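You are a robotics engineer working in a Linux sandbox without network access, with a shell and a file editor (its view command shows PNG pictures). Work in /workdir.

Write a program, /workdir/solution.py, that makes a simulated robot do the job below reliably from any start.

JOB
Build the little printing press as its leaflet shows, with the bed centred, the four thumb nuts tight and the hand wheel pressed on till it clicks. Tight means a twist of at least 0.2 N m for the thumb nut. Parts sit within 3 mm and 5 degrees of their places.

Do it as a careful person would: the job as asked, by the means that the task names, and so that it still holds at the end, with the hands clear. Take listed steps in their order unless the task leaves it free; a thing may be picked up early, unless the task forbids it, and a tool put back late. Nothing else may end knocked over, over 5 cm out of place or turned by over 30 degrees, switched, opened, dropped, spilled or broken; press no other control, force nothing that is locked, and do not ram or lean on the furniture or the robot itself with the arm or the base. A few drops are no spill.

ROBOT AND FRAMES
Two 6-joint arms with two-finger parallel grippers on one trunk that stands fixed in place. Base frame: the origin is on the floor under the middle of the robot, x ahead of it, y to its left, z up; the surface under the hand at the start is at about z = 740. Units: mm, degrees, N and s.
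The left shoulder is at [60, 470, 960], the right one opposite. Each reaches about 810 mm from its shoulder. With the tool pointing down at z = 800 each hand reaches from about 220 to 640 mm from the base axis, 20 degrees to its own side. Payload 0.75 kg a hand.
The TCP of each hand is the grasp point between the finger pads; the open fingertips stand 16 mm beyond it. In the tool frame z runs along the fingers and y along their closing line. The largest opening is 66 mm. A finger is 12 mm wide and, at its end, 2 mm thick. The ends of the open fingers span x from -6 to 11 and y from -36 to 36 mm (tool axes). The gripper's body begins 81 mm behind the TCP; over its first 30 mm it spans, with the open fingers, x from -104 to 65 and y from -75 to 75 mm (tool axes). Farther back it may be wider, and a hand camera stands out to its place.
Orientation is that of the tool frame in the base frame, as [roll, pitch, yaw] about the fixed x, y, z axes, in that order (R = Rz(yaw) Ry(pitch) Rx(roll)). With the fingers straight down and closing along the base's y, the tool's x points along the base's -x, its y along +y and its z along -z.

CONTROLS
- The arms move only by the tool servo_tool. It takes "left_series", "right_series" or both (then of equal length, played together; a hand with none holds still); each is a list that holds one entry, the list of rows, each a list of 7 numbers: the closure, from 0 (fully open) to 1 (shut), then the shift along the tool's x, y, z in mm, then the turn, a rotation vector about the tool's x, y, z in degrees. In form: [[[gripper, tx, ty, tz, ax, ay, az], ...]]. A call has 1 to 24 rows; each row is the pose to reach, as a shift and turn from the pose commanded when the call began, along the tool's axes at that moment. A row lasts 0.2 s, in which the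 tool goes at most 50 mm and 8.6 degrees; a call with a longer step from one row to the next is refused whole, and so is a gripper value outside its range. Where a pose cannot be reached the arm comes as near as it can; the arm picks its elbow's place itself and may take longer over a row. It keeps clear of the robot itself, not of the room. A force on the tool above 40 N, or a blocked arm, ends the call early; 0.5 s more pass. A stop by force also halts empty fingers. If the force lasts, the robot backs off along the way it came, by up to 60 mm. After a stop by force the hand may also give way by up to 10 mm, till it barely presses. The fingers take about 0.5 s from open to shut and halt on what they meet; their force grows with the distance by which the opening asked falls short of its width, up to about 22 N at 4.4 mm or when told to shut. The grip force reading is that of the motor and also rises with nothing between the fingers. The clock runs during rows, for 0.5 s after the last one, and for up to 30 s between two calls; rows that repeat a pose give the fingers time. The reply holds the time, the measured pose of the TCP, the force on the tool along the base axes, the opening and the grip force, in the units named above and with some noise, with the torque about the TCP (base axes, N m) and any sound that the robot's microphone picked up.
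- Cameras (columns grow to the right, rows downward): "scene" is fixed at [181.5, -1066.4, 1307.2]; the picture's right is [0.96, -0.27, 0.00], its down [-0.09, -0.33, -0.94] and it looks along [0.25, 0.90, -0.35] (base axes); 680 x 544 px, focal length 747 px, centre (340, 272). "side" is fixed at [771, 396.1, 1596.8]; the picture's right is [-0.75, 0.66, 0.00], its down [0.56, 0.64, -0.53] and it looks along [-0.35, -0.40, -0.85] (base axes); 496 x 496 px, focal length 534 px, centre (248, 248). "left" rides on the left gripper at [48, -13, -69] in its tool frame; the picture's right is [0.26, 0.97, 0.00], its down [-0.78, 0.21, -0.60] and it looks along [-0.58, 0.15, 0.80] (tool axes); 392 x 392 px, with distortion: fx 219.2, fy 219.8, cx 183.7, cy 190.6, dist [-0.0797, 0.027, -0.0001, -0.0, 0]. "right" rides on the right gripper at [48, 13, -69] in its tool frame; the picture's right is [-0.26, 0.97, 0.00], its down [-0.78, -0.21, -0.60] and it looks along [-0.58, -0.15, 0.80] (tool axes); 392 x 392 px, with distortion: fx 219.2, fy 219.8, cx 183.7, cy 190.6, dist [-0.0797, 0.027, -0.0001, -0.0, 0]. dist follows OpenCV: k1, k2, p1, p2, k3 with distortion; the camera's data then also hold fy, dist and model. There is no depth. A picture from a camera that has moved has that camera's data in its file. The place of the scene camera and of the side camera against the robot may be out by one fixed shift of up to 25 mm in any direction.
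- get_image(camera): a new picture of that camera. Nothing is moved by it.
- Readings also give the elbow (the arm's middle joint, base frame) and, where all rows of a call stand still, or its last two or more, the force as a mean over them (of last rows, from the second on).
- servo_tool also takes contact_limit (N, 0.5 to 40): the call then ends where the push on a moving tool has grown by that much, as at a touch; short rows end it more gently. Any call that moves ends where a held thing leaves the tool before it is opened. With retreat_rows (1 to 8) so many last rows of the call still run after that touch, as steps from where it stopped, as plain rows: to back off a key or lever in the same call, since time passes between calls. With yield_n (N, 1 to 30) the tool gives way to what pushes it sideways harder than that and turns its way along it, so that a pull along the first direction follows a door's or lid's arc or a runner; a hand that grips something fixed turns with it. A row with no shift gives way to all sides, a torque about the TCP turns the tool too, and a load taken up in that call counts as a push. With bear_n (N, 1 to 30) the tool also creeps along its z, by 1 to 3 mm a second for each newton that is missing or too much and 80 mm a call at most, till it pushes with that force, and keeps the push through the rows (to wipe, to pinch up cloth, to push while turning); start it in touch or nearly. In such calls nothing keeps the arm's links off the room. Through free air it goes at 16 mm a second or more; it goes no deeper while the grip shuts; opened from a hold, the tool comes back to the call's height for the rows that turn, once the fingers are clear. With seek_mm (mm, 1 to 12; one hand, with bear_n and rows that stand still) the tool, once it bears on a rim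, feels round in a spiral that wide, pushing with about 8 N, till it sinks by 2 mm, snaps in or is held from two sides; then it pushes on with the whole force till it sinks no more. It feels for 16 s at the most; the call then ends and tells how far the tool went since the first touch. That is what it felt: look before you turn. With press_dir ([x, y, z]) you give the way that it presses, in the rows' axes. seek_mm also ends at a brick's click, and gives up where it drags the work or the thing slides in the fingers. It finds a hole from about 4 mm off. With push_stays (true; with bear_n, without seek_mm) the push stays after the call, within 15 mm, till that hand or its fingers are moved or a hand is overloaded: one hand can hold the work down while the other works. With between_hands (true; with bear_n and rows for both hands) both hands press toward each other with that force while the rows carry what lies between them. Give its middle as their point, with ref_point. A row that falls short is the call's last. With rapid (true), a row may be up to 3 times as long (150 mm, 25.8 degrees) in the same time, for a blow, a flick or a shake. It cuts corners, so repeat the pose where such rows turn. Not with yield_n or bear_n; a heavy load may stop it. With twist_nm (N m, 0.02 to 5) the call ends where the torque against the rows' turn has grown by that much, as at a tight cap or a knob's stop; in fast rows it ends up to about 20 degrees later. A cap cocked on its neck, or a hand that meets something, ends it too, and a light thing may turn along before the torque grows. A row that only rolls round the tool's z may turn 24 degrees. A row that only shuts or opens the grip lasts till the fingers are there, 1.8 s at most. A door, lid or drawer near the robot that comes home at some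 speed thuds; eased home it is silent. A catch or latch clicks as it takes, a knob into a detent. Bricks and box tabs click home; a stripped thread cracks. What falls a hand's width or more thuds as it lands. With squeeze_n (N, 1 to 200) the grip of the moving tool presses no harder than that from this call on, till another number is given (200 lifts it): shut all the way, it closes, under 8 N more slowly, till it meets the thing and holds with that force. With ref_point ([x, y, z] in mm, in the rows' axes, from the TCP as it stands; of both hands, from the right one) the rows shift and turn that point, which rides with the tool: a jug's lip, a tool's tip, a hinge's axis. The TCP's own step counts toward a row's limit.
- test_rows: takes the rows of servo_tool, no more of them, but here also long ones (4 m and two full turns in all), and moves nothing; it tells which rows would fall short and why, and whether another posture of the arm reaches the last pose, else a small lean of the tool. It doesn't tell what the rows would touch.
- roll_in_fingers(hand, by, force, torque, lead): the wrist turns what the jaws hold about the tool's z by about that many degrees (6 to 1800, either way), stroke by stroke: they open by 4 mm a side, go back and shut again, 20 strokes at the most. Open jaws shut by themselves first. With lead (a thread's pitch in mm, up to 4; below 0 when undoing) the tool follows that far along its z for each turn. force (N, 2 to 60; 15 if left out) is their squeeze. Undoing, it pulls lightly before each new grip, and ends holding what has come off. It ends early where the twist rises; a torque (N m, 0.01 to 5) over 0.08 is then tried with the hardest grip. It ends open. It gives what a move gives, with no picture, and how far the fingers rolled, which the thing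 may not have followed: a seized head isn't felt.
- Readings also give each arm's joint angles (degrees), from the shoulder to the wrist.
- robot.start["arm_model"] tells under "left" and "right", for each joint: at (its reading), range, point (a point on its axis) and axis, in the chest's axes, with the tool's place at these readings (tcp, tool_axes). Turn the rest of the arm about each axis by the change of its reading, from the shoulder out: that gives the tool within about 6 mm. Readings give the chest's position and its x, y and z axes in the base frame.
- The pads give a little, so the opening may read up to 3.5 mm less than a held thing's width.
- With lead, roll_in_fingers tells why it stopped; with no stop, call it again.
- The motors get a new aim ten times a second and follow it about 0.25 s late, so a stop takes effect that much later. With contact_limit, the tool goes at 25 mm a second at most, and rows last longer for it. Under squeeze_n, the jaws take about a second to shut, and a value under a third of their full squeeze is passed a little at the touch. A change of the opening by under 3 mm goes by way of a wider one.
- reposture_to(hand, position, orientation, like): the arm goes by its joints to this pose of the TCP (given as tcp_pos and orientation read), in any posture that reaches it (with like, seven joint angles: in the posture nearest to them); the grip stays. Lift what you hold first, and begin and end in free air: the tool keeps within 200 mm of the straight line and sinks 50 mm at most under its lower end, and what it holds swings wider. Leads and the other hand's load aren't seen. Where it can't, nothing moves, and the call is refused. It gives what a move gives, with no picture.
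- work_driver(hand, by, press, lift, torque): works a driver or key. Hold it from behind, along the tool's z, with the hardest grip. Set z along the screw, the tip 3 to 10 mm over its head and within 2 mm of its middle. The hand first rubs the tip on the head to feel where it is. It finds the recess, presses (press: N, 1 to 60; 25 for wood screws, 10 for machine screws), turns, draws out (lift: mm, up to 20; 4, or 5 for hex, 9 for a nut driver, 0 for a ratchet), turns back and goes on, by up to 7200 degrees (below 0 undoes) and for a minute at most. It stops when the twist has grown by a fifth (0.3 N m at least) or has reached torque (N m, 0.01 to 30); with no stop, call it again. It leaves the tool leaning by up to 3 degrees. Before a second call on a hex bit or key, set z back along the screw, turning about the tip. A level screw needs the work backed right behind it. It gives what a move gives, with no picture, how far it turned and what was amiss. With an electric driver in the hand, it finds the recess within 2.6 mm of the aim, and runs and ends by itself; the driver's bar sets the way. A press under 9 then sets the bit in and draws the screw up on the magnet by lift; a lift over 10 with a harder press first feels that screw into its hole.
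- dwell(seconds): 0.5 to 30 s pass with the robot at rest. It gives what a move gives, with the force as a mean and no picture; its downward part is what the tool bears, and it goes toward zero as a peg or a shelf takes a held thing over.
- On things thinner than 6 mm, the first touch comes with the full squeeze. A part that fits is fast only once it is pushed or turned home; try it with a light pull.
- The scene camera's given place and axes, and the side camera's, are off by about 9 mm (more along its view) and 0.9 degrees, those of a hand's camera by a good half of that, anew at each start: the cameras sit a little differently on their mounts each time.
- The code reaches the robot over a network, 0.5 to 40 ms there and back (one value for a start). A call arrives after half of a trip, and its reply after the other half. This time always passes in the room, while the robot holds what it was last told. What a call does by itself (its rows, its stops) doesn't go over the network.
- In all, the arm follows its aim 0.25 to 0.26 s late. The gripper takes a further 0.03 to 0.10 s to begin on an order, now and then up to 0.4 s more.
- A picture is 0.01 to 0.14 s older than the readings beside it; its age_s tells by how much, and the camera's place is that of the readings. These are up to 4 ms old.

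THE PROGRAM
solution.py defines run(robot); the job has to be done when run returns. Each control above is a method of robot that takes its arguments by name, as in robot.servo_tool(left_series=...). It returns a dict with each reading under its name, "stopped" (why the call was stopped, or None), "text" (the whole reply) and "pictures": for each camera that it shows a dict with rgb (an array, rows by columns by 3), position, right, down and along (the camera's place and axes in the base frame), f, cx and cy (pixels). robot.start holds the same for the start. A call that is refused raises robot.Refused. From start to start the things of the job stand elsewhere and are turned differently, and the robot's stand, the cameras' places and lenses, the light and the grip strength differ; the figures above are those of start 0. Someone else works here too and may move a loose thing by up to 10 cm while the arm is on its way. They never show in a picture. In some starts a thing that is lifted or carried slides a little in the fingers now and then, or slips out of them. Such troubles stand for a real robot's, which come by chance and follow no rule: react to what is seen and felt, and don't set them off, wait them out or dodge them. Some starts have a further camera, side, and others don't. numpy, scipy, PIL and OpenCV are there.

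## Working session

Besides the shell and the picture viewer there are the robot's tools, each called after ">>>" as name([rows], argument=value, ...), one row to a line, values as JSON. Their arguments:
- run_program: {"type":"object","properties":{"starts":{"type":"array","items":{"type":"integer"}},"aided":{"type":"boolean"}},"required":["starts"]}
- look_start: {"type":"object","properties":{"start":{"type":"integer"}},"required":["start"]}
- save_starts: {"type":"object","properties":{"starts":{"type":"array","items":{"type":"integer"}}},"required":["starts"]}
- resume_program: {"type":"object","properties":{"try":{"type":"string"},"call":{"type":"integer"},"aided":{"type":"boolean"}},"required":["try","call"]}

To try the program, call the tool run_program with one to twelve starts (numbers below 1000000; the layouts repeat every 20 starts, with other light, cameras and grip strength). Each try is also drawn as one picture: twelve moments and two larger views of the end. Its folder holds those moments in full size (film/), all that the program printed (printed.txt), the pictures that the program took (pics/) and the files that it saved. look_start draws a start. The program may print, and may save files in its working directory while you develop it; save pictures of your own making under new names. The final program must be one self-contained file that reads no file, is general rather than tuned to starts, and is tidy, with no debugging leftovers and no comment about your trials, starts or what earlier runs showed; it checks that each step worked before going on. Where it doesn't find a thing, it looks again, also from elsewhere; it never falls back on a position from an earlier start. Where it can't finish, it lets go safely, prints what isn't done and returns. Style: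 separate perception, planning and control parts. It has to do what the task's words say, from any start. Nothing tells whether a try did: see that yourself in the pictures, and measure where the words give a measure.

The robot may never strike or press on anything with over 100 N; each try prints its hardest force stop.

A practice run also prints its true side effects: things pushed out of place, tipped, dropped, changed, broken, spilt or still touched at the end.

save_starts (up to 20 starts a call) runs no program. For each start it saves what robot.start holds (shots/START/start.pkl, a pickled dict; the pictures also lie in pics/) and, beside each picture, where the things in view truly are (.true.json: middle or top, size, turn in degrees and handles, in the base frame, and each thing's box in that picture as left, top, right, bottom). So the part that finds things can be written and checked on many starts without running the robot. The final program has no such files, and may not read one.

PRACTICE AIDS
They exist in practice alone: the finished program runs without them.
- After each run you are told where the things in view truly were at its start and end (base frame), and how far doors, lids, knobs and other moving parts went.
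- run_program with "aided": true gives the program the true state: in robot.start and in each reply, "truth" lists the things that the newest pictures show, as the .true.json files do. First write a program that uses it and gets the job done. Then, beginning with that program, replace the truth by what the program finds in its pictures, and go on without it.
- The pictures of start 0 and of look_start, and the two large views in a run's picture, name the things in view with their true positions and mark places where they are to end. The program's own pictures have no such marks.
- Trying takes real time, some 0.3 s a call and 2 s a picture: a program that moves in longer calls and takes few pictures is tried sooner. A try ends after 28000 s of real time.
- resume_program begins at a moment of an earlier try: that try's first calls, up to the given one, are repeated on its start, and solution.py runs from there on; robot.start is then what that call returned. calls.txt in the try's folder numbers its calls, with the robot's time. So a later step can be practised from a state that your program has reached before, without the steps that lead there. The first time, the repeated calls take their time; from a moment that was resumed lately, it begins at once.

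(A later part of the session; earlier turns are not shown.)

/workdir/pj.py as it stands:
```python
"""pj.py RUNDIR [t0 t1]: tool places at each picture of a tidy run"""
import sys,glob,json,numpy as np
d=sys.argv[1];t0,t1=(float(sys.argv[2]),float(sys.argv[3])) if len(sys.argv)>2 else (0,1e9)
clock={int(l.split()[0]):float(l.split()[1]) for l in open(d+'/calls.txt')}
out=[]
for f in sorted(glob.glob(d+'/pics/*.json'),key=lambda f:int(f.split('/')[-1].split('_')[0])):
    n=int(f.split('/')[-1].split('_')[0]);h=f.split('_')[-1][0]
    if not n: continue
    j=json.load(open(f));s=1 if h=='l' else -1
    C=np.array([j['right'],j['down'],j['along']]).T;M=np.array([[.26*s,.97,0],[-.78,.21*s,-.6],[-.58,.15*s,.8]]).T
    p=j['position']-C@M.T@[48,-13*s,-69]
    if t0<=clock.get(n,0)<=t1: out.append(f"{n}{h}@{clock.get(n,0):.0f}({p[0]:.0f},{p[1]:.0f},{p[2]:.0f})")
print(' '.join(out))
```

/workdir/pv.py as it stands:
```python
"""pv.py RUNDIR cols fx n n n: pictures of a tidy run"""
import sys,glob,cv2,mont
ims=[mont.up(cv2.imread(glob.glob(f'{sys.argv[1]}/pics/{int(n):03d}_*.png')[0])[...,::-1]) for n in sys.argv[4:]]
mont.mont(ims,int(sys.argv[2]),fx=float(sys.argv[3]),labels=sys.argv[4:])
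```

View /workdir/runs/033_start183/film.png

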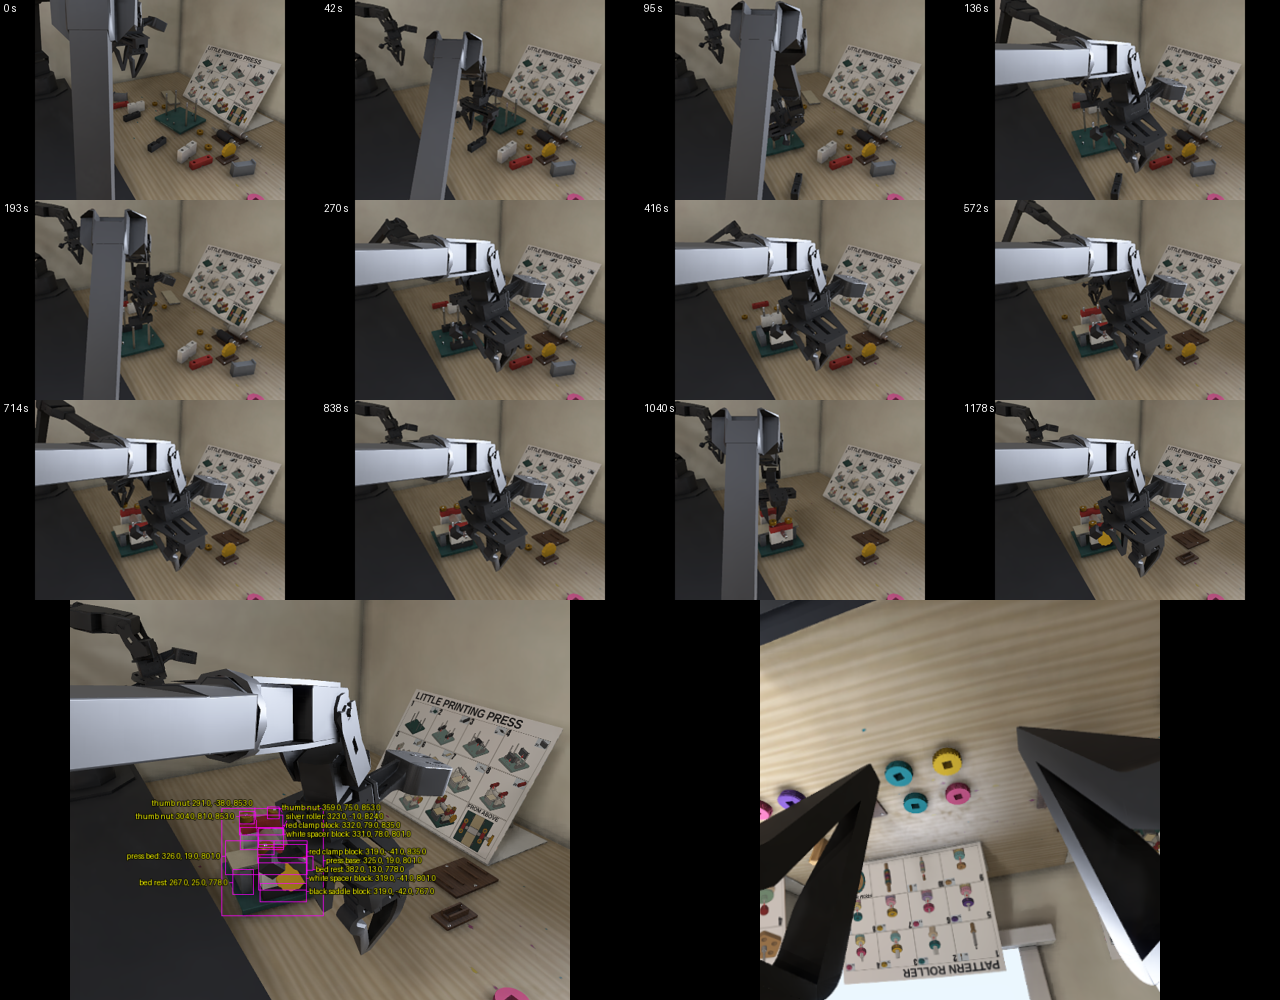

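```bash
cd /workdir && python pj.py runs/033_start176 515 640; echo; python pj.py runs/033_start183 448 560; echo; sed -n 370,400p runs/033_start176/calls.txt | tr '\n' ';'
```

```text
378l@517(423,316,805) 380l@520(337,77,910) 382l@522(341,74,904) 397l@540(343,79,890) 399l@541(324,96,903) 400l@545(324,96,903) 402l@546(312,77,900) 403l@546(312,77,900) 405l@548(349,97,904) 406l@549(349,97,904) 411l@554(339,76,905) 415l@558(323,96,902) 417l@561(313,77,900) 420l@566(331,90,912) 422l@569(329,84,882) 427l@574(328,74,891) 429l@576(359,203,805) 434l@582(357,202,809) 436l@583(348,217,826) 438l@584(344,218,797) 443l@590(346,219,806) 446l@594(341,74,912) 448l@596(343,73,903) 464l@615(344,74,892) 467r@618(416,-213,819) 469r@620(422,-214,798) 475r@630(419,-215,802) 477r@632(317,-56,912) 479r@634(321,-53,905)

359l@449(526,248,817) 361l@451(530,247,789) 365l@456(445,256,853) 367l@460(413,259,857) 369l@464(642,283,827) 376l@479(569,302,839) 378l@480(576,295,813) 380l@484(575,296,788) 386l@490(573,298,788) 389l@492(324,16,898) 391l@495(325,19,828) 399l@506(323,19,828) 407l@514(324,17,855) 409l@516(317,37,904) 413r@520(641,-158,811) 415r@523(658,-159,791) 420r@531(667,-161,796) 422r@533(323,2,913) 424r@536(325,4,853) 436r@548(321,7,876) 439l@551(380,314,824) 441l@554(380,313,795) 445l@558(378,315,807)

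370 491.8 s servo_tool;371 494.4 s servo_tool;372 494.4 s get_image;373 501.8 s servo_tool;374 501.9 s get_image;375 515.1 s servo_tool;376 515.1 s get_image;377 516.7 s servo_tool;378 516.7 s get_image;379 518.9 s servo_tool;380 519.7 s servo_tool;381 520.6 s servo_tool;382 521.9 s servo_tool;383 522.0 s get_image;384 527.0 s servo_tool;385 527.0 s get_image;386 528.5 s servo_tool;387 529.6 s servo_tool;388 531.4 s servo_tool;389 532.7 s servo_tool;390 532.7 s get_image;391 534.3 s servo_tool;392 534.4 s get_image;393 535.8 s servo_tool;394 535.8 s get_image;395 538.0 s servo_tool;396 538.8 s servo_tool;397 539.7 s servo_tool;398 541.1 s servo_tool;399 541.1 s get_image;400 544.8 s servo_tool;
```

```bash
cd /workdir && ls runs/033_start176/pics | grep png | awk -F_ '$1>=378 && $1<=466' | tr '\n' ' '; OMP_NUM_THREADS=1 python pv.py runs/033_start176 4 1.0 378 382 397 399 402 411 420 422 427 429 448 464
```

```text
378_left.png 380_left.png 382_left.png 397_left.png 399_left.png 400_left.png 402_left.png 403_left.png 405_left.png 406_left.png 411_left.png 415_left.png 417_left.png 420_left.png 422_left.png 427_left.png 429_left.png 434_left.png 436_left.png 438_left.png 443_left.png 446_left.png 448_left.png 464_left.png 
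```

View /workdir/v/a.png

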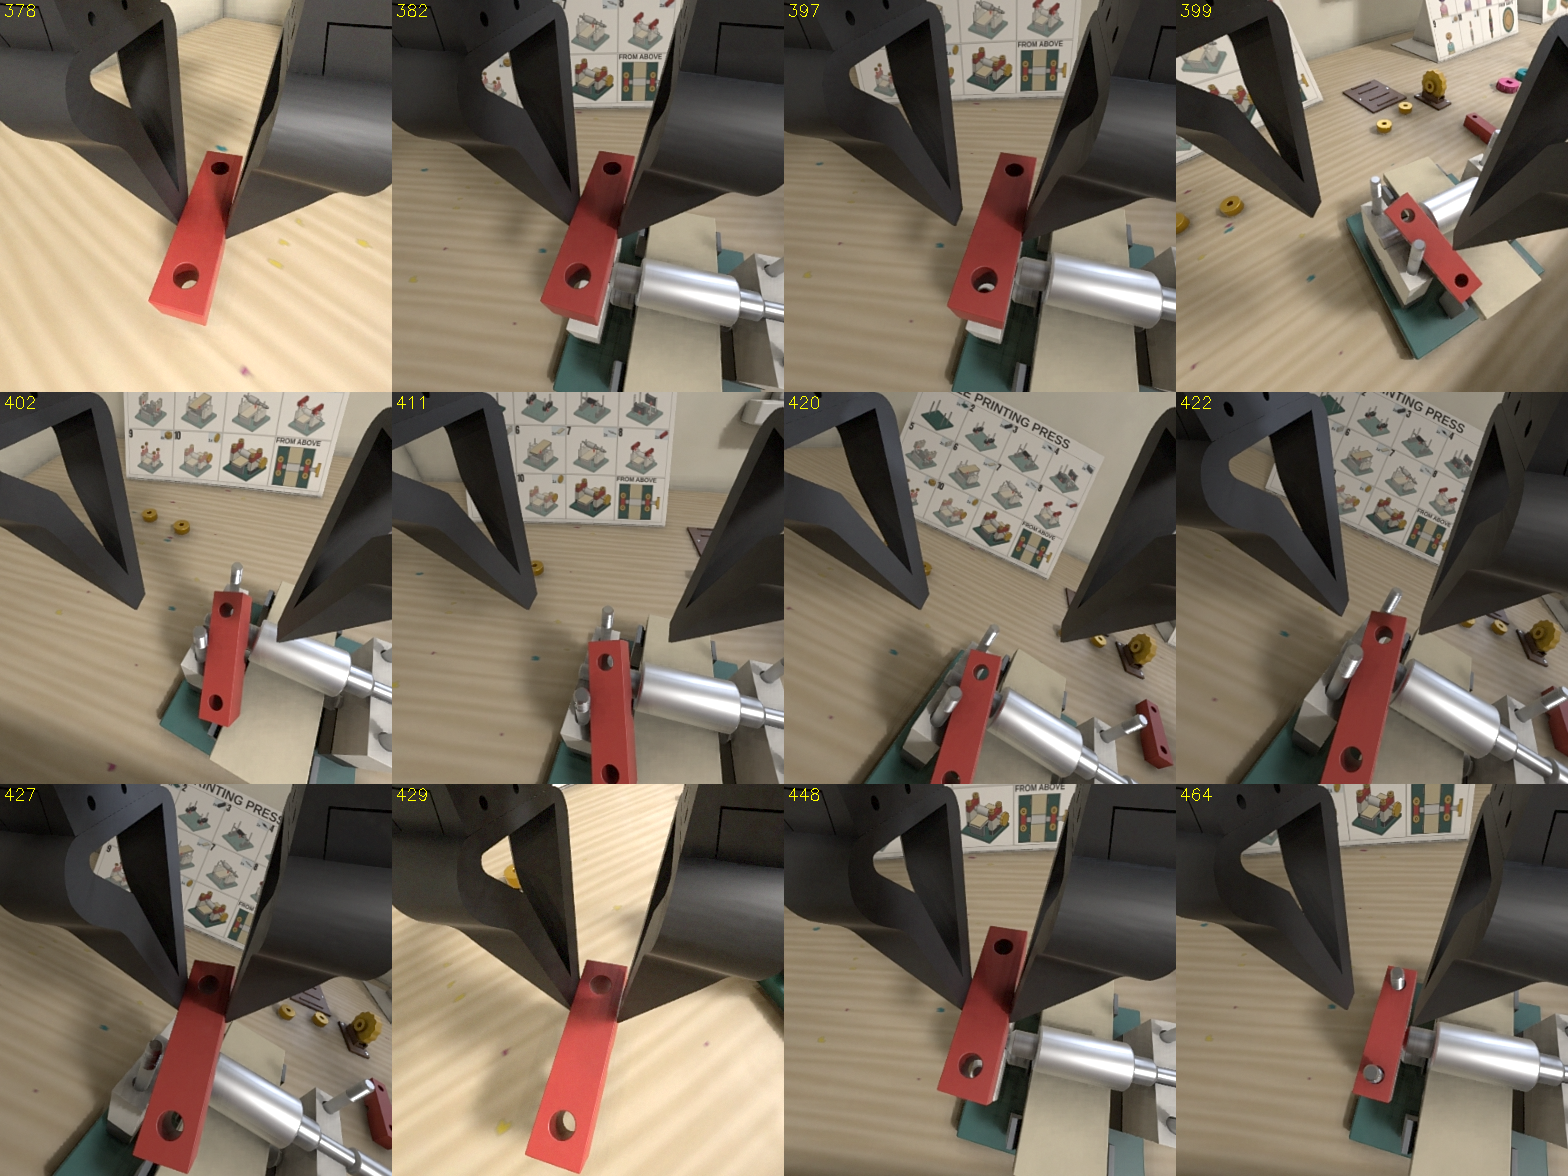

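```bash
cd /workdir && grep -n "def " src/f_job.py src/e_hand.py | head -120
```

```text
src/f_job.py:17:def seat(kind, hand, place, yaw, entry, way=AXES):
src/f_job.py:22:def on_studs(kind, floor, ys=(0,)):
src/f_job.py:49:    def __init__(self, robot):
src/f_job.py:54:    def way_to_bench(self, count=12):
src/f_job.py:60:    def clear_way(self, mover, way):
src/f_job.py:75:    def stud_grip(self, hand, frame):
src/f_job.py:80:    def draw_base(self):
src/f_job.py:122:    def find_strays(self):
src/f_job.py:127:    def draw_bed(self, hand, bed):
src/f_job.py:131:        def way():
src/f_job.py:136:        def touch(frame, height):
src/f_job.py:157:    def require(self, kind):
src/f_job.py:165:    def goal(self, seat):
src/f_job.py:168:    def choose(self, seat):
src/f_job.py:185:    def on_base(self, thing):
src/f_job.py:188:    def make_room(self, thing, avoid=()):
src/f_job.py:200:    def sits(self, thing, seat):
src/f_job.py:207:    def leave(self, hand, thing, seat):
src/f_job.py:228:    def grip_for(self, hand, thing, seat, grip):
src/f_job.py:233:    def fit_part(self, step):
src/f_job.py:247:    def secure(self, wheel, seat):
src/f_job.py:260:    def gauge_bed(self, bed, seat):
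src/f_job.py:272:    def centre_bed(self, slack):
src/f_job.py:289:    def mount(self, step):
src/f_job.py:311:    def put_away(self, hand, thing):
src/f_job.py:325:    def free_hands(self):
src/f_job.py:340:    def persist(self, step, *arguments):
src/f_job.py:360:    def withdraw(self):
src/f_job.py:366:def run(robot):
src/e_hand.py:23:def mirrored(hand, x, y, z, yaw, pitch):
src/e_hand.py:27:def other(hand):
src/e_hand.py:31:def nearest_hands(place):
src/e_hand.py:38:    def __init__(self, robot):
src/e_hand.py:48:    def base(self):
src/e_hand.py:51:    def load(self, hand):
src/e_hand.py:54:    def look(self, hand, doubted=None):
src/e_hand.py:63:    def lose(self, thing):
src/e_hand.py:70:    def park(self, hand):
src/e_hand.py:75:    def travel(self, hand, target, alone=True, lowest=TABLE):
src/e_hand.py:81:    def rise(self, hand, height):
src/e_hand.py:86:    def survey(self):
src/e_hand.py:94:    def search(self, kind):
src/e_hand.py:109:    def next_lookout(self, places, tours):
src/e_hand.py:121:    def peer(self, hand, tool):
src/e_hand.py:129:    def sight_base(self, hand):
src/e_hand.py:144:    def miss(self, thing):
src/e_hand.py:149:    def take(self, hand, thing, goals, final=False):
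src/e_hand.py:193:    def pick(self, hand, thing, goals, final=False):
src/e_hand.py:199:    def release(self, hand, thing, holder, local, cov):
src/e_hand.py:205:    def set_down(self, hand, thing, frame):
src/e_hand.py:220:    def shift(self, thing, hands, wish, avoid=()):
src/e_hand.py:239:    def aim(self, thing, seat, height, aside=(0, 0)):
src/e_hand.py:243:    def astray(self, thing, seat):
src/e_hand.py:248:    def approach(self, hand, thing, seat):
src/e_hand.py:257:    def hover(self, hand, thing, seat, aside):
src/e_hand.py:264:    def insert(self, hand, thing, seat, height):
src/e_hand.py:283:    def slide(self, hand, thing, seat, height, aside, middle):
src/e_hand.py:314:    def around(self, hand, nut, height, aside=0.0):
src/e_hand.py:320:    def regrip(self, hand, nut, twist, aside):
src/e_hand.py:337:    def stroke(self, hand, nut, seat):
src/e_hand.py:353:    def wring(self, hand):
src/e_hand.py:366:    def screw_down(self, hand, nut, seat):
src/e_hand.py:391:    def press_on(self, hand, wheel, seat):
```

```bash
cd /workdir && sed -n 1,48p src/f_job.py; sed -n 196,246p src/f_job.py; sed -n 236,312p src/e_hand.py
```

```text
# ======================================================================================================
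# The job
# ======================================================================================================

ATTEMPTS = 12
BED_LEVEL = 60.6
BENCH = pose((312, 10, TABLE), rot(Z * -108))       # where both hands reach all of the base from above


# A part's place on the base. It comes in along the z axis of way and first touches at the height entry above its
# place; drop is how much higher than that the hand arrives.
Seat = collections.namedtuple("Seat", "kind hand local entry drop way")


def seat(kind, hand, place, yaw, entry, way=AXES):
    drop = max(STUD_TOP + STANDING[kind] - place[2] - entry * way[2, 2], 0) + 12
    return Seat(kind, hand, pose(place, rot(Z * yaw)), entry, drop, way)


def on_studs(kind, floor, ys=(0,)):
    return [seat(kind, hand, (-SIDE[hand] * STUD_X, y, floor + STANDING[kind]), 0, STUD_TOP - floor)
            for hand in HANDS for y in ys]


LEAFLET = [
    *on_studs("saddle", PLATE),
    seat("black roller", "right", (0, 0, 39), 90, 8),
    seat("rest", "left", (0, REST_Y, PLATE + 23), 90, 10), seat("rest", "right", (0, -REST_Y, PLATE + 23), 90, 10),
    *on_studs("spacer", 39),
    seat("bed", "left", (0, 0.7, BED_LEVEL), 0, 6),
    seat("silver roller", "right", (0, 0, 83.6), -90, 6),
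    *on_studs("clamp", 84),
    *on_studs("nut", 106, (STUD_Y, -STUD_Y)),
    seat("wheel", "right", (AXLE_COLLAR + HUB_FACE, 0, 83.6), -90, AXLE_END - AXLE_COLLAR, rot(Y * 90)),
]


SHORT = {"saddle": 4, "nut": 10, "wheel": 5}        # how far short of its seat a part's slide ends
# How well a seat fixes a part, along the part's own axes.
LEEWAY = {"black roller": (0.4, 1, 0.4), "silver roller": (0.4, 1, 0.4), "bed": (1, 1.2, 0.4), "nut": (0.4, 0.4, 2),
          "wheel": (0.4, 1.5, 0.4)}


class Builder(Worker):
    """Follows the leaflet."""

                    return
        self.miss(thing)
        raise Trouble(f"the fingers cannot get at the {thing}")

    def sits(self, thing, seat):
        """Whether a part is at its seat; a nut or the wheel may stand short of it."""
        astray, short = self.astray(thing, seat), {"nut": 14, "wheel": 8}.get(seat.kind, 0)
        astray[2] -= astray[2].clip(0, short)
        upright = seat.kind in ROUND or (self.scene.frame(thing) @ symmetries(seat.kind))[:, 2, 2].max() > np.cos(4.6 * RAD)
        return upright and np.linalg.norm(astray[:3]) < (2.4 if "roller" in seat.kind else 5)

    def leave(self, hand, thing, seat):
        """Lets go of a part at its seat and checks that it sits there, in doubt from a second place."""
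        level = self.astray(thing, seat)[2].clip(-3, 12) if seat.kind in ("nut", "wheel") else 0
        settled = shifted(seat.local, seat.way[:, 2] * level), spreads(*LEEWAY.get(seat.kind, (0.4,) * 3), 0.3, 0.3, 0.3)
        self.release(hand, thing, self.base, *settled)
        self.scene.loosen(self.base, spreads(1, 1, 0, 0, 0, 0.7))
        for lookout in itertools.chain([None], self.planner.lookouts(hand, self.scene.frame(thing)[:3, 3])):
            if lookout is not None:
                self.scene.put(thing, self.base, *settled)
                self.peer(hand, lookout)
            self.look(hand, {thing: spreads(2, 2, 2, 1, 1, 2)})
            note("seated", thing, self.astray(thing, seat), thing.fit and np.array(thing.fit[3:6]) * 100, self.rig.reply["clock"])
            if thing.fit and self.sits(thing, seat):
                if seat.kind in BLOCKS and np.abs(self.astray(thing, seat)).max() > 1.2:
                    self.scene.put(thing, self.base, *settled)
                return
            if thing.fit and lookout is not None:
                break
        self.scene.hand_over(thing, None)
        raise Trouble(f"the {thing} does not sit at its place")

    def grip_for(self, hand, thing, seat, grip):
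        """Grips a part for its seat; returns the seat, turned to suit the way that the part is held."""
        goal = self.goal(seat)
        return seat._replace(local=seat.local @ inverse(goal) @ grip(hand, thing, [goal], True))

    def fit_part(self, step):
        """Fetches a step's part and puts it in its seat."""
        seat = LEAFLET[step]
        hand, thing = self.choose(seat)
        turned = self.grip_for(hand, thing, seat, self.pick)
        self.rig.snapped = False
        self.insert(hand, thing, turned, SHORT.get(seat.kind, 0))
        self.mounted[step] = thing
        try:
            if seat.kind == "wheel":
                self.press_on(hand, thing, turned)
        finally:
            self.leave(hand, thing, seat)

                    return True
        return False

    def aim(self, thing, seat, height, aside=(0, 0)):
        """The tool's pose that brings the held thing to a height on its way into its seat."""
        return self.scene.frame(self.base) @ shifted(seat.local, seat.way @ (*aside, height)) @ inverse(thing.local)

    def astray(self, thing, seat):
        """A thing's shift and turn from its seat, in the axes of its way in."""
        frame = inverse(self.scene.frame(self.base)) @ self.scene.frame(thing)
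        return np.r_[(frame[:3, 3] - seat.local[:3, 3]) @ seat.way, rotvec(frame @ inverse(seat.local)) @ seat.way]

    def approach(self, hand, thing, seat):
        """Brings the held thing to the start of its way in, with the base in sight."""
        for attempt in range(3):
            self.travel(hand, shifted(self.aim(thing, seat, seat.entry + 12), Z * seat.drop))
            if attempt == 2 or self.sight_base(hand):
                break
        self.arms[hand].line(self.aim(thing, seat, seat.entry + 12))
        self.look(hand)

    def hover(self, hand, thing, seat, aside):
        """Lines the held thing up just short of its first touch."""
        arm, along = self.arms[hand], self.scene.frame(self.base)[:3, :3] @ seat.way[:, 2]
        foot = apply(thing.local, seat.way[:, 2] @ seat.local[:3, :3] * -min(STANDING[thing.kind], 20))
        arm.line(self.aim(thing, seat, seat.entry + 6, aside), 3)
        arm.settle(self.aim(thing, seat, seat.entry + 3.5, aside), (*(0.5 + np.abs(along)), 1, 1, 0.7), foot)

    def insert(self, hand, thing, seat, height):
        """Feels for the way in, and slides the thing along it to a height short of its seat."""
        self.approach(hand, thing, seat)
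        on_studs = thing.kind in ("saddle", "spacer", "clamp", "nut")
        for peck in PECKS:
            if thing.unseen > 1:
                raise Trouble(f"the {thing} has shifted in the fingers")
            middle = self.asides[hand] * on_studs - DROOP * (thing.kind == "wheel")
            aside = middle + np.multiply(peck, thing.kind not in UNGUIDED)
            self.hover(hand, thing, seat, aside)
            note("peck", thing, np.round(aside, 1), self.astray(thing, seat))
            if self.slide(hand, thing, seat, height, aside, middle) or self.rig.snapped:
                self.asides[hand] += on_studs * 0.4 * (self.astray(thing, seat)[:2].clip(-1.5, 1.5) - self.asides[hand])
                return
            self.arms[hand].line(self.aim(thing, seat, seat.entry + 14, aside), 5, free=False)
            if not self.sight_base(hand):
                self.approach(hand, thing, seat)
        raise Trouble(f"the {thing} does not go in")

    def slide(self, hand, thing, seat, height, aside, middle):
        """Slides the thing in, easing it past the ledge where a stud's thread ends; false if it does not go in."""
        arm, lag, catches = self.arms[hand], None, 0
        ledge = THREAD_END + STANDING[thing.kind] - seat.local[2, 3]
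        goal = seat.entry - 1.5
        while catches < 7:
            stopped = arm.line(self.aim(thing, seat, goal - (lag or 0), aside), 4, free=False)
            *astray, level = self.astray(thing, seat)[:3]
            note("   slide", round(goal, 1), lag and round(lag, 1), self.astray(thing, seat), self.rig.reply[hand + "_force"])
            caught = lag is not None and level > goal + 2.2
            if level < height + (3.5 if caught else 0.3):
                return np.abs(astray).max() < (1.8 if thing.kind in UNGUIDED else 3.5 if thing.kind == "wheel" else np.inf)
            if stopped == "out of reach":
                raise Trouble(f"the {hand} arm cannot bring the {thing} to its place")
            if caught and level > seat.entry - 4.5:
                return False
            if caught:
                catches += 1
                aside = middle + np.array(PECKS[catches]) * 0.7 - 0.4 * (astray - middle)
                arm.line(self.aim(thing, seat, level + 7, aside), 3, free=False)
                goal = level - 4.5
                continue
            lag = np.clip((lag or 0) + level - goal, -1, 3.5)
            if thing.kind in UNGUIDED:
                aside = aside - 0.6 * np.array(astray)
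            elif level < ledge - 2.5:
                aside = (aside + astray) / 2
            stride = 4.5 if level > seat.entry - 4.5 else 20
            goal = max(min(height - 1, level - 4), level - stride, min(ledge, level) - 4.5 if level > ledge - 2 else -np.inf)
        return False
```

```bash
cd /workdir && sed -n 446,466p runs/033_start176/calls.txt | tr '\n' ';'; echo; ls runs/033_start176/pics | wc -l; ls runs/033_start176/film; cat > /tmp/zz.py <<'E'
import cv2,glob,numpy as np
ims=[]
for n,(x,y) in ((382,(130,130)),(397,(130,130)),(448,(130,120)),(464,(130,130))):
    im=cv2.imread(glob.glob(f'/workdir/runs/033_start176/pics/{n:03d}_*.png')[0])
    im=im[::-1,::-1] if True else im
    c=im[y:y+220,x:x+150]
    c=cv2.resize(c,None,fx=3,fy=3,interpolation=cv2.INTER_CUBIC)
    cv2.putText(c,str(n),(5,20),0,0.7,(0,0,0),2)
    ims.append(c)
cv2.imwrite('/workdir/v/b.png',np.hstack(ims))
E
python /tmp/zz.py
```

```text
446 593.7 s servo_tool;447 595.0 s servo_tool;448 596.4 s servo_tool;449 596.4 s get_image;450 599.8 s servo_tool;451 603.6 s servo_tool;452 603.6 s get_image;453 604.9 s servo_tool;454 605.0 s get_image;455 606.9 s servo_tool;456 607.6 s servo_tool;457 608.4 s servo_tool;458 609.3 s servo_tool;459 610.6 s servo_tool;460 610.7 s get_image;461 614.1 s servo_tool;462 614.2 s get_image;463 615.3 s servo_tool;464 615.3 s get_image;465 616.9 s servo_tool;466 617.7 s servo_tool;
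398
00_0s.png
01_38s.png
02_88s.png
03_136s.png
04_191s.png
05_297s.png
06_413s.png
07_637s.png
08_748s.png
09_879s.png
10_1086s.png
11_1247s.png
```

View /workdir/v/b.png

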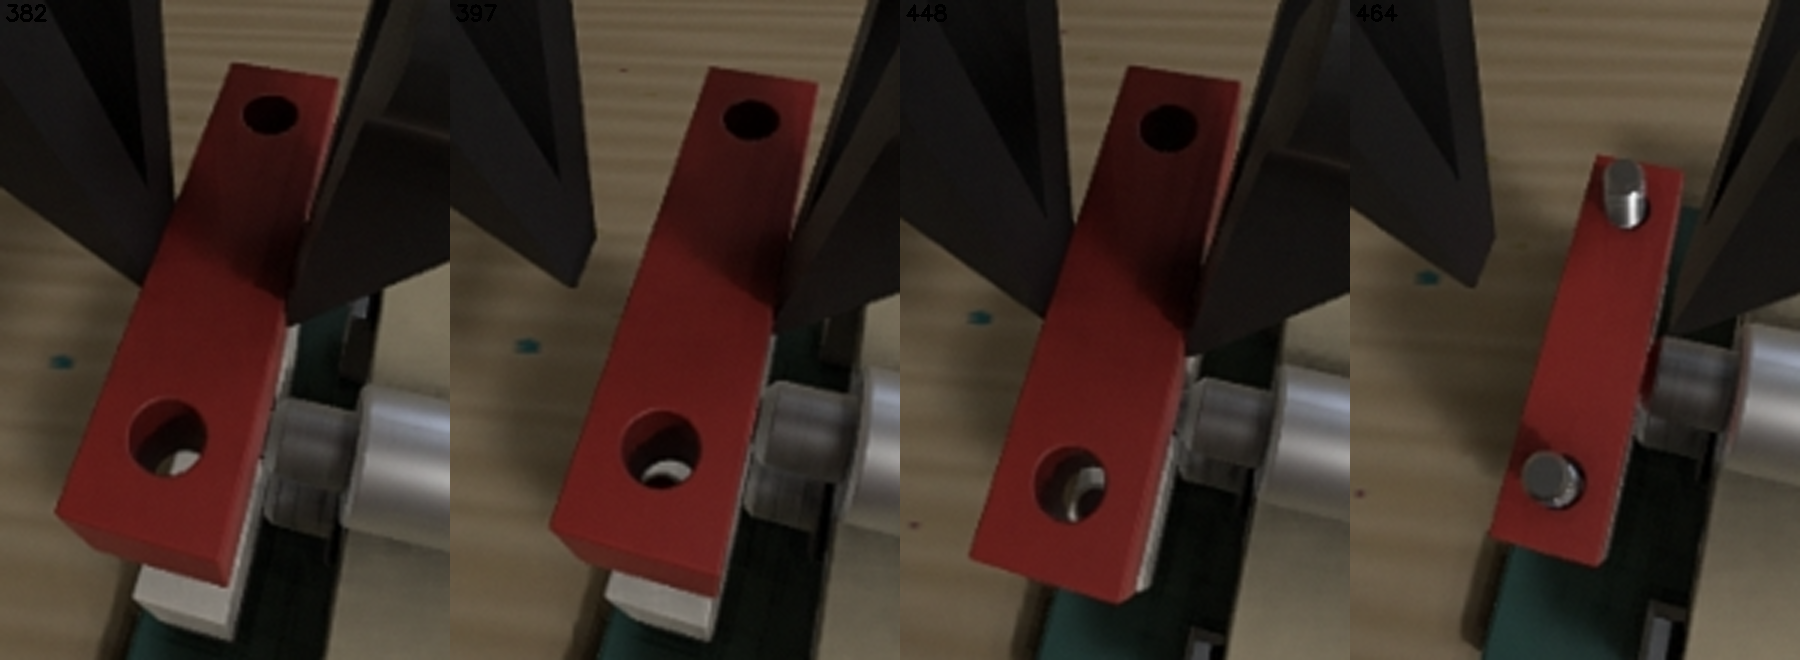

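```bash
cd /workdir && sed -n 144,236p src/e_hand.py; grep -n "def " src/d_arm.py src/c_plan.py; sed -n 1,22p src/e_hand.py
```

```text
    def miss(self, thing):
        """Notes that a thing does not show where it should; it may have been moved or knocked over."""
        self.scene.hand_over(thing, None)
        thing.lost = True

    def take(self, hand, thing, goals, final=False):
        """Grips a thing by a grasp that suits one of the goals; returns the frame at which it is to be put."""
        arm, scene = self.arms[hand], self.scene
        for _ in range(4):
            plan, expected = self.planner.transfer(hand, thing, goals, final), scene.frame(thing)
            if plan is None:
                raise Trouble(f"the {hand} hand has no grasp for the {thing}")
            grasp, tool = plan.grasp, plan.turn @ plan.grasp.tool
            arm.closure, self.manner = 0.0, grasp.manner
            way = exit_way(expected @ tool)
            self.travel(hand, shifted(expected @ tool, way * 55))
            self.look(hand)
            if not thing.fit:
                self.miss(thing)
                raise Trouble(f"the {thing} is not where it was")
            change = np.abs(offset(expected, scene.frame(thing)))
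            if change[3:].max() > 90:
                raise Trouble(f"the {thing} lies the other way round")
            if change.max() < 8:
                break
        arm.closure = max(1 - (grasp.width + 2 * grasp.room) / OPENING, 0)
        expected = scene.frame(thing)
        arm.line(shifted(expected @ tool, way * 28))
        self.look(hand)
        if thing.lost or np.abs(offset(expected, scene.frame(thing))).max() > 12:
            raise Trouble(f"the {thing} is no longer where it was")
        target, slack = scene.frame(thing) @ tool, min(1.5, grasp.room / 3)
        if arm.settle(shifted(target, way * 26), (slack, slack, 4, 2, 2, 2), TIP) > 2:
            raise Trouble(f"the fingers do not line up with the {thing}")
        if arm.line(target, 5) or arm.settle(target, (1.5, 1.5, 1.2, 2, 2, 2), TIP, 2) > 3.5:
            raise Trouble(f"the fingers do not get down about the {thing}")
        if arm.grip(0, squeeze_n=200):
            arm.grip(0)
        note("pick", hand, thing, scene.frame(thing)[:3, 3], "tilt", round(np.degrees(np.arccos(-target[2, 2]))), grasp.width, arm.linkage.width, self.rig.reply["clock"])
        if not grasp.width - 5 < arm.linkage.width < grasp.width + (6 if "roller" in thing.kind else 3.5):
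            self.miss(thing)
            raise Trouble(f"the fingers did not close on the {thing}")
        local = inverse(arm.tool) @ scene.frame(thing) @ plan.turn
        local[:3, :3] = rot(np.cross(local[:3, :3] @ grasp.tool[:3, 1], Y) / RAD) @ local[:3, :3]
        local[1, 3] = inverse(grasp.tool)[1, 3]
        scene.put(thing, hand, local, outer_spreads(local, 2, 0.3, 1.5, 0.5, 2, 0.5))
        thing.grasp, thing.unseen, arm.held = grasp, 0, min(arm.linkage.width, grasp.width)
        return plan.goal

    def pick(self, hand, thing, goals, final=False):
        goal = self.take(hand, thing, goals, final)
        self.rise(hand, 35)
        self.look(hand)
        return goal

    def release(self, hand, thing, holder, local, cov):
        """Lets go of a thing that stands at a pose in its new holder, and draws the hand up."""
        self.arms[hand].grip(thing.grasp.width + 2 * HOLDS[thing.kind].ease)
        self.scene.put(thing, holder, local, cov)
        self.rise(hand, 40)

    def set_down(self, hand, thing, frame):
        """Stands the held thing on the table."""
        arm, scene = self.arms[hand], self.scene
        self.travel(hand, shifted(frame, Z * 35) @ inverse(thing.local))
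        self.look(hand)
        arm.line(shifted(frame, Z * 8) @ inverse(thing.local))
        arm.settle(shifted(frame, Z * 6) @ inverse(thing.local), (6, 6, 2, 2, 2, 6), thing.local[:3, 3], 2)
        arm.line(shifted(frame, Z * -1.5) @ inverse(thing.local), 3, free=False, contact_limit=16)
        frame = pose((*scene.frame(thing)[:2, 3], frame[2, 3]), frame[:3, :3])
        self.release(hand, thing, None, frame, outer_spreads(frame, 3, 3, 0.2, 0.2, 0.2, 3))
        self.look(hand)
        if not thing.fit:
            self.miss(thing)
            self.search(thing.kind)

    def shift(self, thing, hands, wish, avoid=()):
        """Moves a loose thing to a free place near the wished-for one, and stands it upright there. One that cannot be
        righted in one go is stood on its end, or else moved as it lies. Tells whether any of this could be done."""
        planner, ups = self.planner, (self.scene.frame(thing) @ symmetries(thing.kind))[:, 2, :3]
        lies = [AXES] + [lie for lie in [max(LIES[thing.kind], key=lambda lie: (ups @ lie[2]).max())] if lie is not AXES]
        if thing.kind not in ROUND and np.abs(ups[:, 1]).max() < 0.7 and len(lies) > 1:
            lies.insert(1, rot(ON_END))
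        for (stage, lie), hand in itertools.product(enumerate(lies), hands):
            for frames in planner.free_places(hand, thing, lie, wish, avoid):
                if stage and planner.transfer(hand, thing, frames):
                    goals = planner.free_places(hand, thing, lies[stage - 1], frames[0][:2, 3], avoid)[0]
                    frames = [frame for frame in frames if planner.transfer(hand, thing, goals, frame=frame)]
                elif stage:
                    continue
                if frames and planner.transfer(hand, thing, frames):
                    self.set_down(hand, thing, self.pick(hand, thing, frames))
                    return True
src/d_arm.py:10:    def __init__(self, robot, linkages):
src/d_arm.py:16:    def call(self, control, **arguments):
src/d_arm.py:27:    def play(self, commands, **options):
src/d_arm.py:43:    def send(self, moves, **options):
src/d_arm.py:65:    def __init__(self, rig, linkage):
src/d_arm.py:72:    def angles(self):
src/d_arm.py:76:    def tool(self):
src/d_arm.py:79:    def span(self, start, end):
src/d_arm.py:84:    def rows(self, commands):
src/d_arm.py:88:    def reach(self, target, near=None):
src/d_arm.py:94:    def lead(self, path):
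src/d_arm.py:105:    def anchor(self):
src/d_arm.py:110:    def follow(self, path, free=True, **options):
src/d_arm.py:126:    def sweep(self, waypoints, speed=30.0):
src/d_arm.py:137:    def through(self, targets):
src/d_arm.py:143:    def line(self, target, step=10.0, free=True, **options):
src/d_arm.py:149:    def effect(self, point):
src/d_arm.py:155:    def straining(self, force, point):
src/d_arm.py:161:    def settle(self, target, slack, point=(0, 0, 0), tries=4):
src/d_arm.py:178:    def twist(self):
src/d_arm.py:182:    def roll(self, twist, step=22.0, **options):
src/d_arm.py:190:    def grip(self, width, **options):
src/c_plan.py:28:def grasps(kind, final, lifted=True):
src/c_plan.py:57:def exit_way(tool):
src/c_plan.py:65:    def __init__(self, scene):
src/c_plan.py:70:    def obstacles(self, *besides):
src/c_plan.py:79:    def gripper(self, hand, width, load=None):
src/c_plan.py:84:    def gap(body, tool, obstacles):
src/c_plan.py:95:    def posture(self, hand, tool, spare=5):
src/c_plan.py:111:    def strain(self, hand, tools):
src/c_plan.py:121:    def reaches(self, hand, kind, frame):
src/c_plan.py:125:    def best_frame(self, hand, frames, grasp, room, obstacles, floor, bound):
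src/c_plan.py:143:    def transfer(self, hand, thing, goals, final=False, frame=None):
src/c_plan.py:163:    def within_reach(self, hand, tool):
src/c_plan.py:171:    def route(self, hand, target, load=None, lowest=TABLE):
src/c_plan.py:192:    def leg(linkage, start, end, near):
src/c_plan.py:197:    def lookouts(self, hand, place):
src/c_plan.py:209:    def free_places(self, hand, thing, lie, wish, avoid=()):
src/c_plan.py:212:        def cells(points):
src/c_plan.py:238:    def in_the_way(self, frames, shape, margin, *besides):


# ======================================================================================================
# Control: looking, taking and putting
# ======================================================================================================

# Hand poses (x, y, z, yaw, pitch) from which the left camera sees its half of the table; the right mirrors them.
VIEWS = ((340, 110, 930, -15, -5), (450, 110, 930, -20, 0), (545, 150, 905, -8, 5), (550, 260, 915, 0, 0),
         (480, 310, 920, 0, -5), (340, 300, 930, 0, -10))
MORE_VIEWS = ((260, 40, 950, -20, -10), (400, 20, 930, -50, 5), (250, 200, 930, 0, -15), (520, 420, 920, 10, 0),
              (380, 430, 930, 10, -5), (230, 360, 930, 0, -15), (600, 200, 880, -15, 18))
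PARK = (230, 380, 980, 0, 10)
SLIP = (4, 0.2, 4, 0.4, 6, 0.4)                 # how a held part may have moved, in the tool's axes
UNGUIDED = ("black roller", "bed", "silver roller")       # nothing leads these to their places
DROOP = np.array([1.4, -0.5])                   # how the hand sinks and swerves as it starts to push the wheel on
THREAD_PITCH, FACET, WRIST_END = 1.25, 30, 165
# N m as read: the twist asked for with the wrist's own friction, and what is aimed at to be safe from the noise.
TIGHT, SAFELY_TIGHT = 0.25, 0.35
PECKS = [(0, 0), (0, 0)] + [(r * np.cos(a), r * np.sin(a)) for r, n in ((1.3, 5), (2.6, 9))
                            for a in np.linspace(0, 2 * np.pi, n, endpoint=False)]
```

```bash
cd /workdir && grep -l "does not sit at its place" runs/0*/printed.txt | tr '\n' ' '; echo; grep -h "does not sit at its place" runs/02[6-9]*/printed.txt runs/03*/printed.txt | cut -c1-140
```

```text
runs/023_start60/printed.txt runs/023_start62/printed.txt runs/023_start64/printed.txt runs/023_start65/printed.txt runs/023_start66/printed.txt runs/023_start67/printed.txt runs/024_start71/printed.txt runs/026_start91/printed.txt runs/033_start176/printed.txt 
D spacer [289 221 803]; D nut [278 234 784]; D bed [499 150 884]; D silver roller [585 -89 825]; D clamp [389 -90 890]; D nut [360  66 892];
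Trying again at 482 s, because the clamp does not sit at its place.
```

```bash
cd /workdir && cmp solution.py runs/033_start185/solution.py && cmp solution.py runs/032_start162/solution.py && echo "unchanged" ; grep -l "The press is built" runs/03[23]_*/printed.txt | wc -l; grep -h "Trying again" runs/03[23]_*/printed.txt | sed 's/.*because //' | sort | uniq -c | sort -rn; grep -l "slipped out" runs/03[23]_*/printed.txt | wc -l; grep -h "nuts took" runs/03[23]_*/printed.txt | grep -o "0\.[0-9]*" | sort -n | sed -n '1p;$p'
```

```text
unchanged
24
     12 a part slipped out of the fingers.
      4 the clamp is not where it was.
      3 the left arm was stopped on its way: out of reach.
      3 the fingers slid off the nut.
      2 the nut is not where it was.
      2 the fingers do not get down about the nut.
      1 the saddle is not where it was.
      1 the saddle is no longer where it was.
      1 the nut is no longer where it was.
      1 the fingers cannot get at the bed.
      1 the clamp does not sit at its place.
6
0.31
0.52
```

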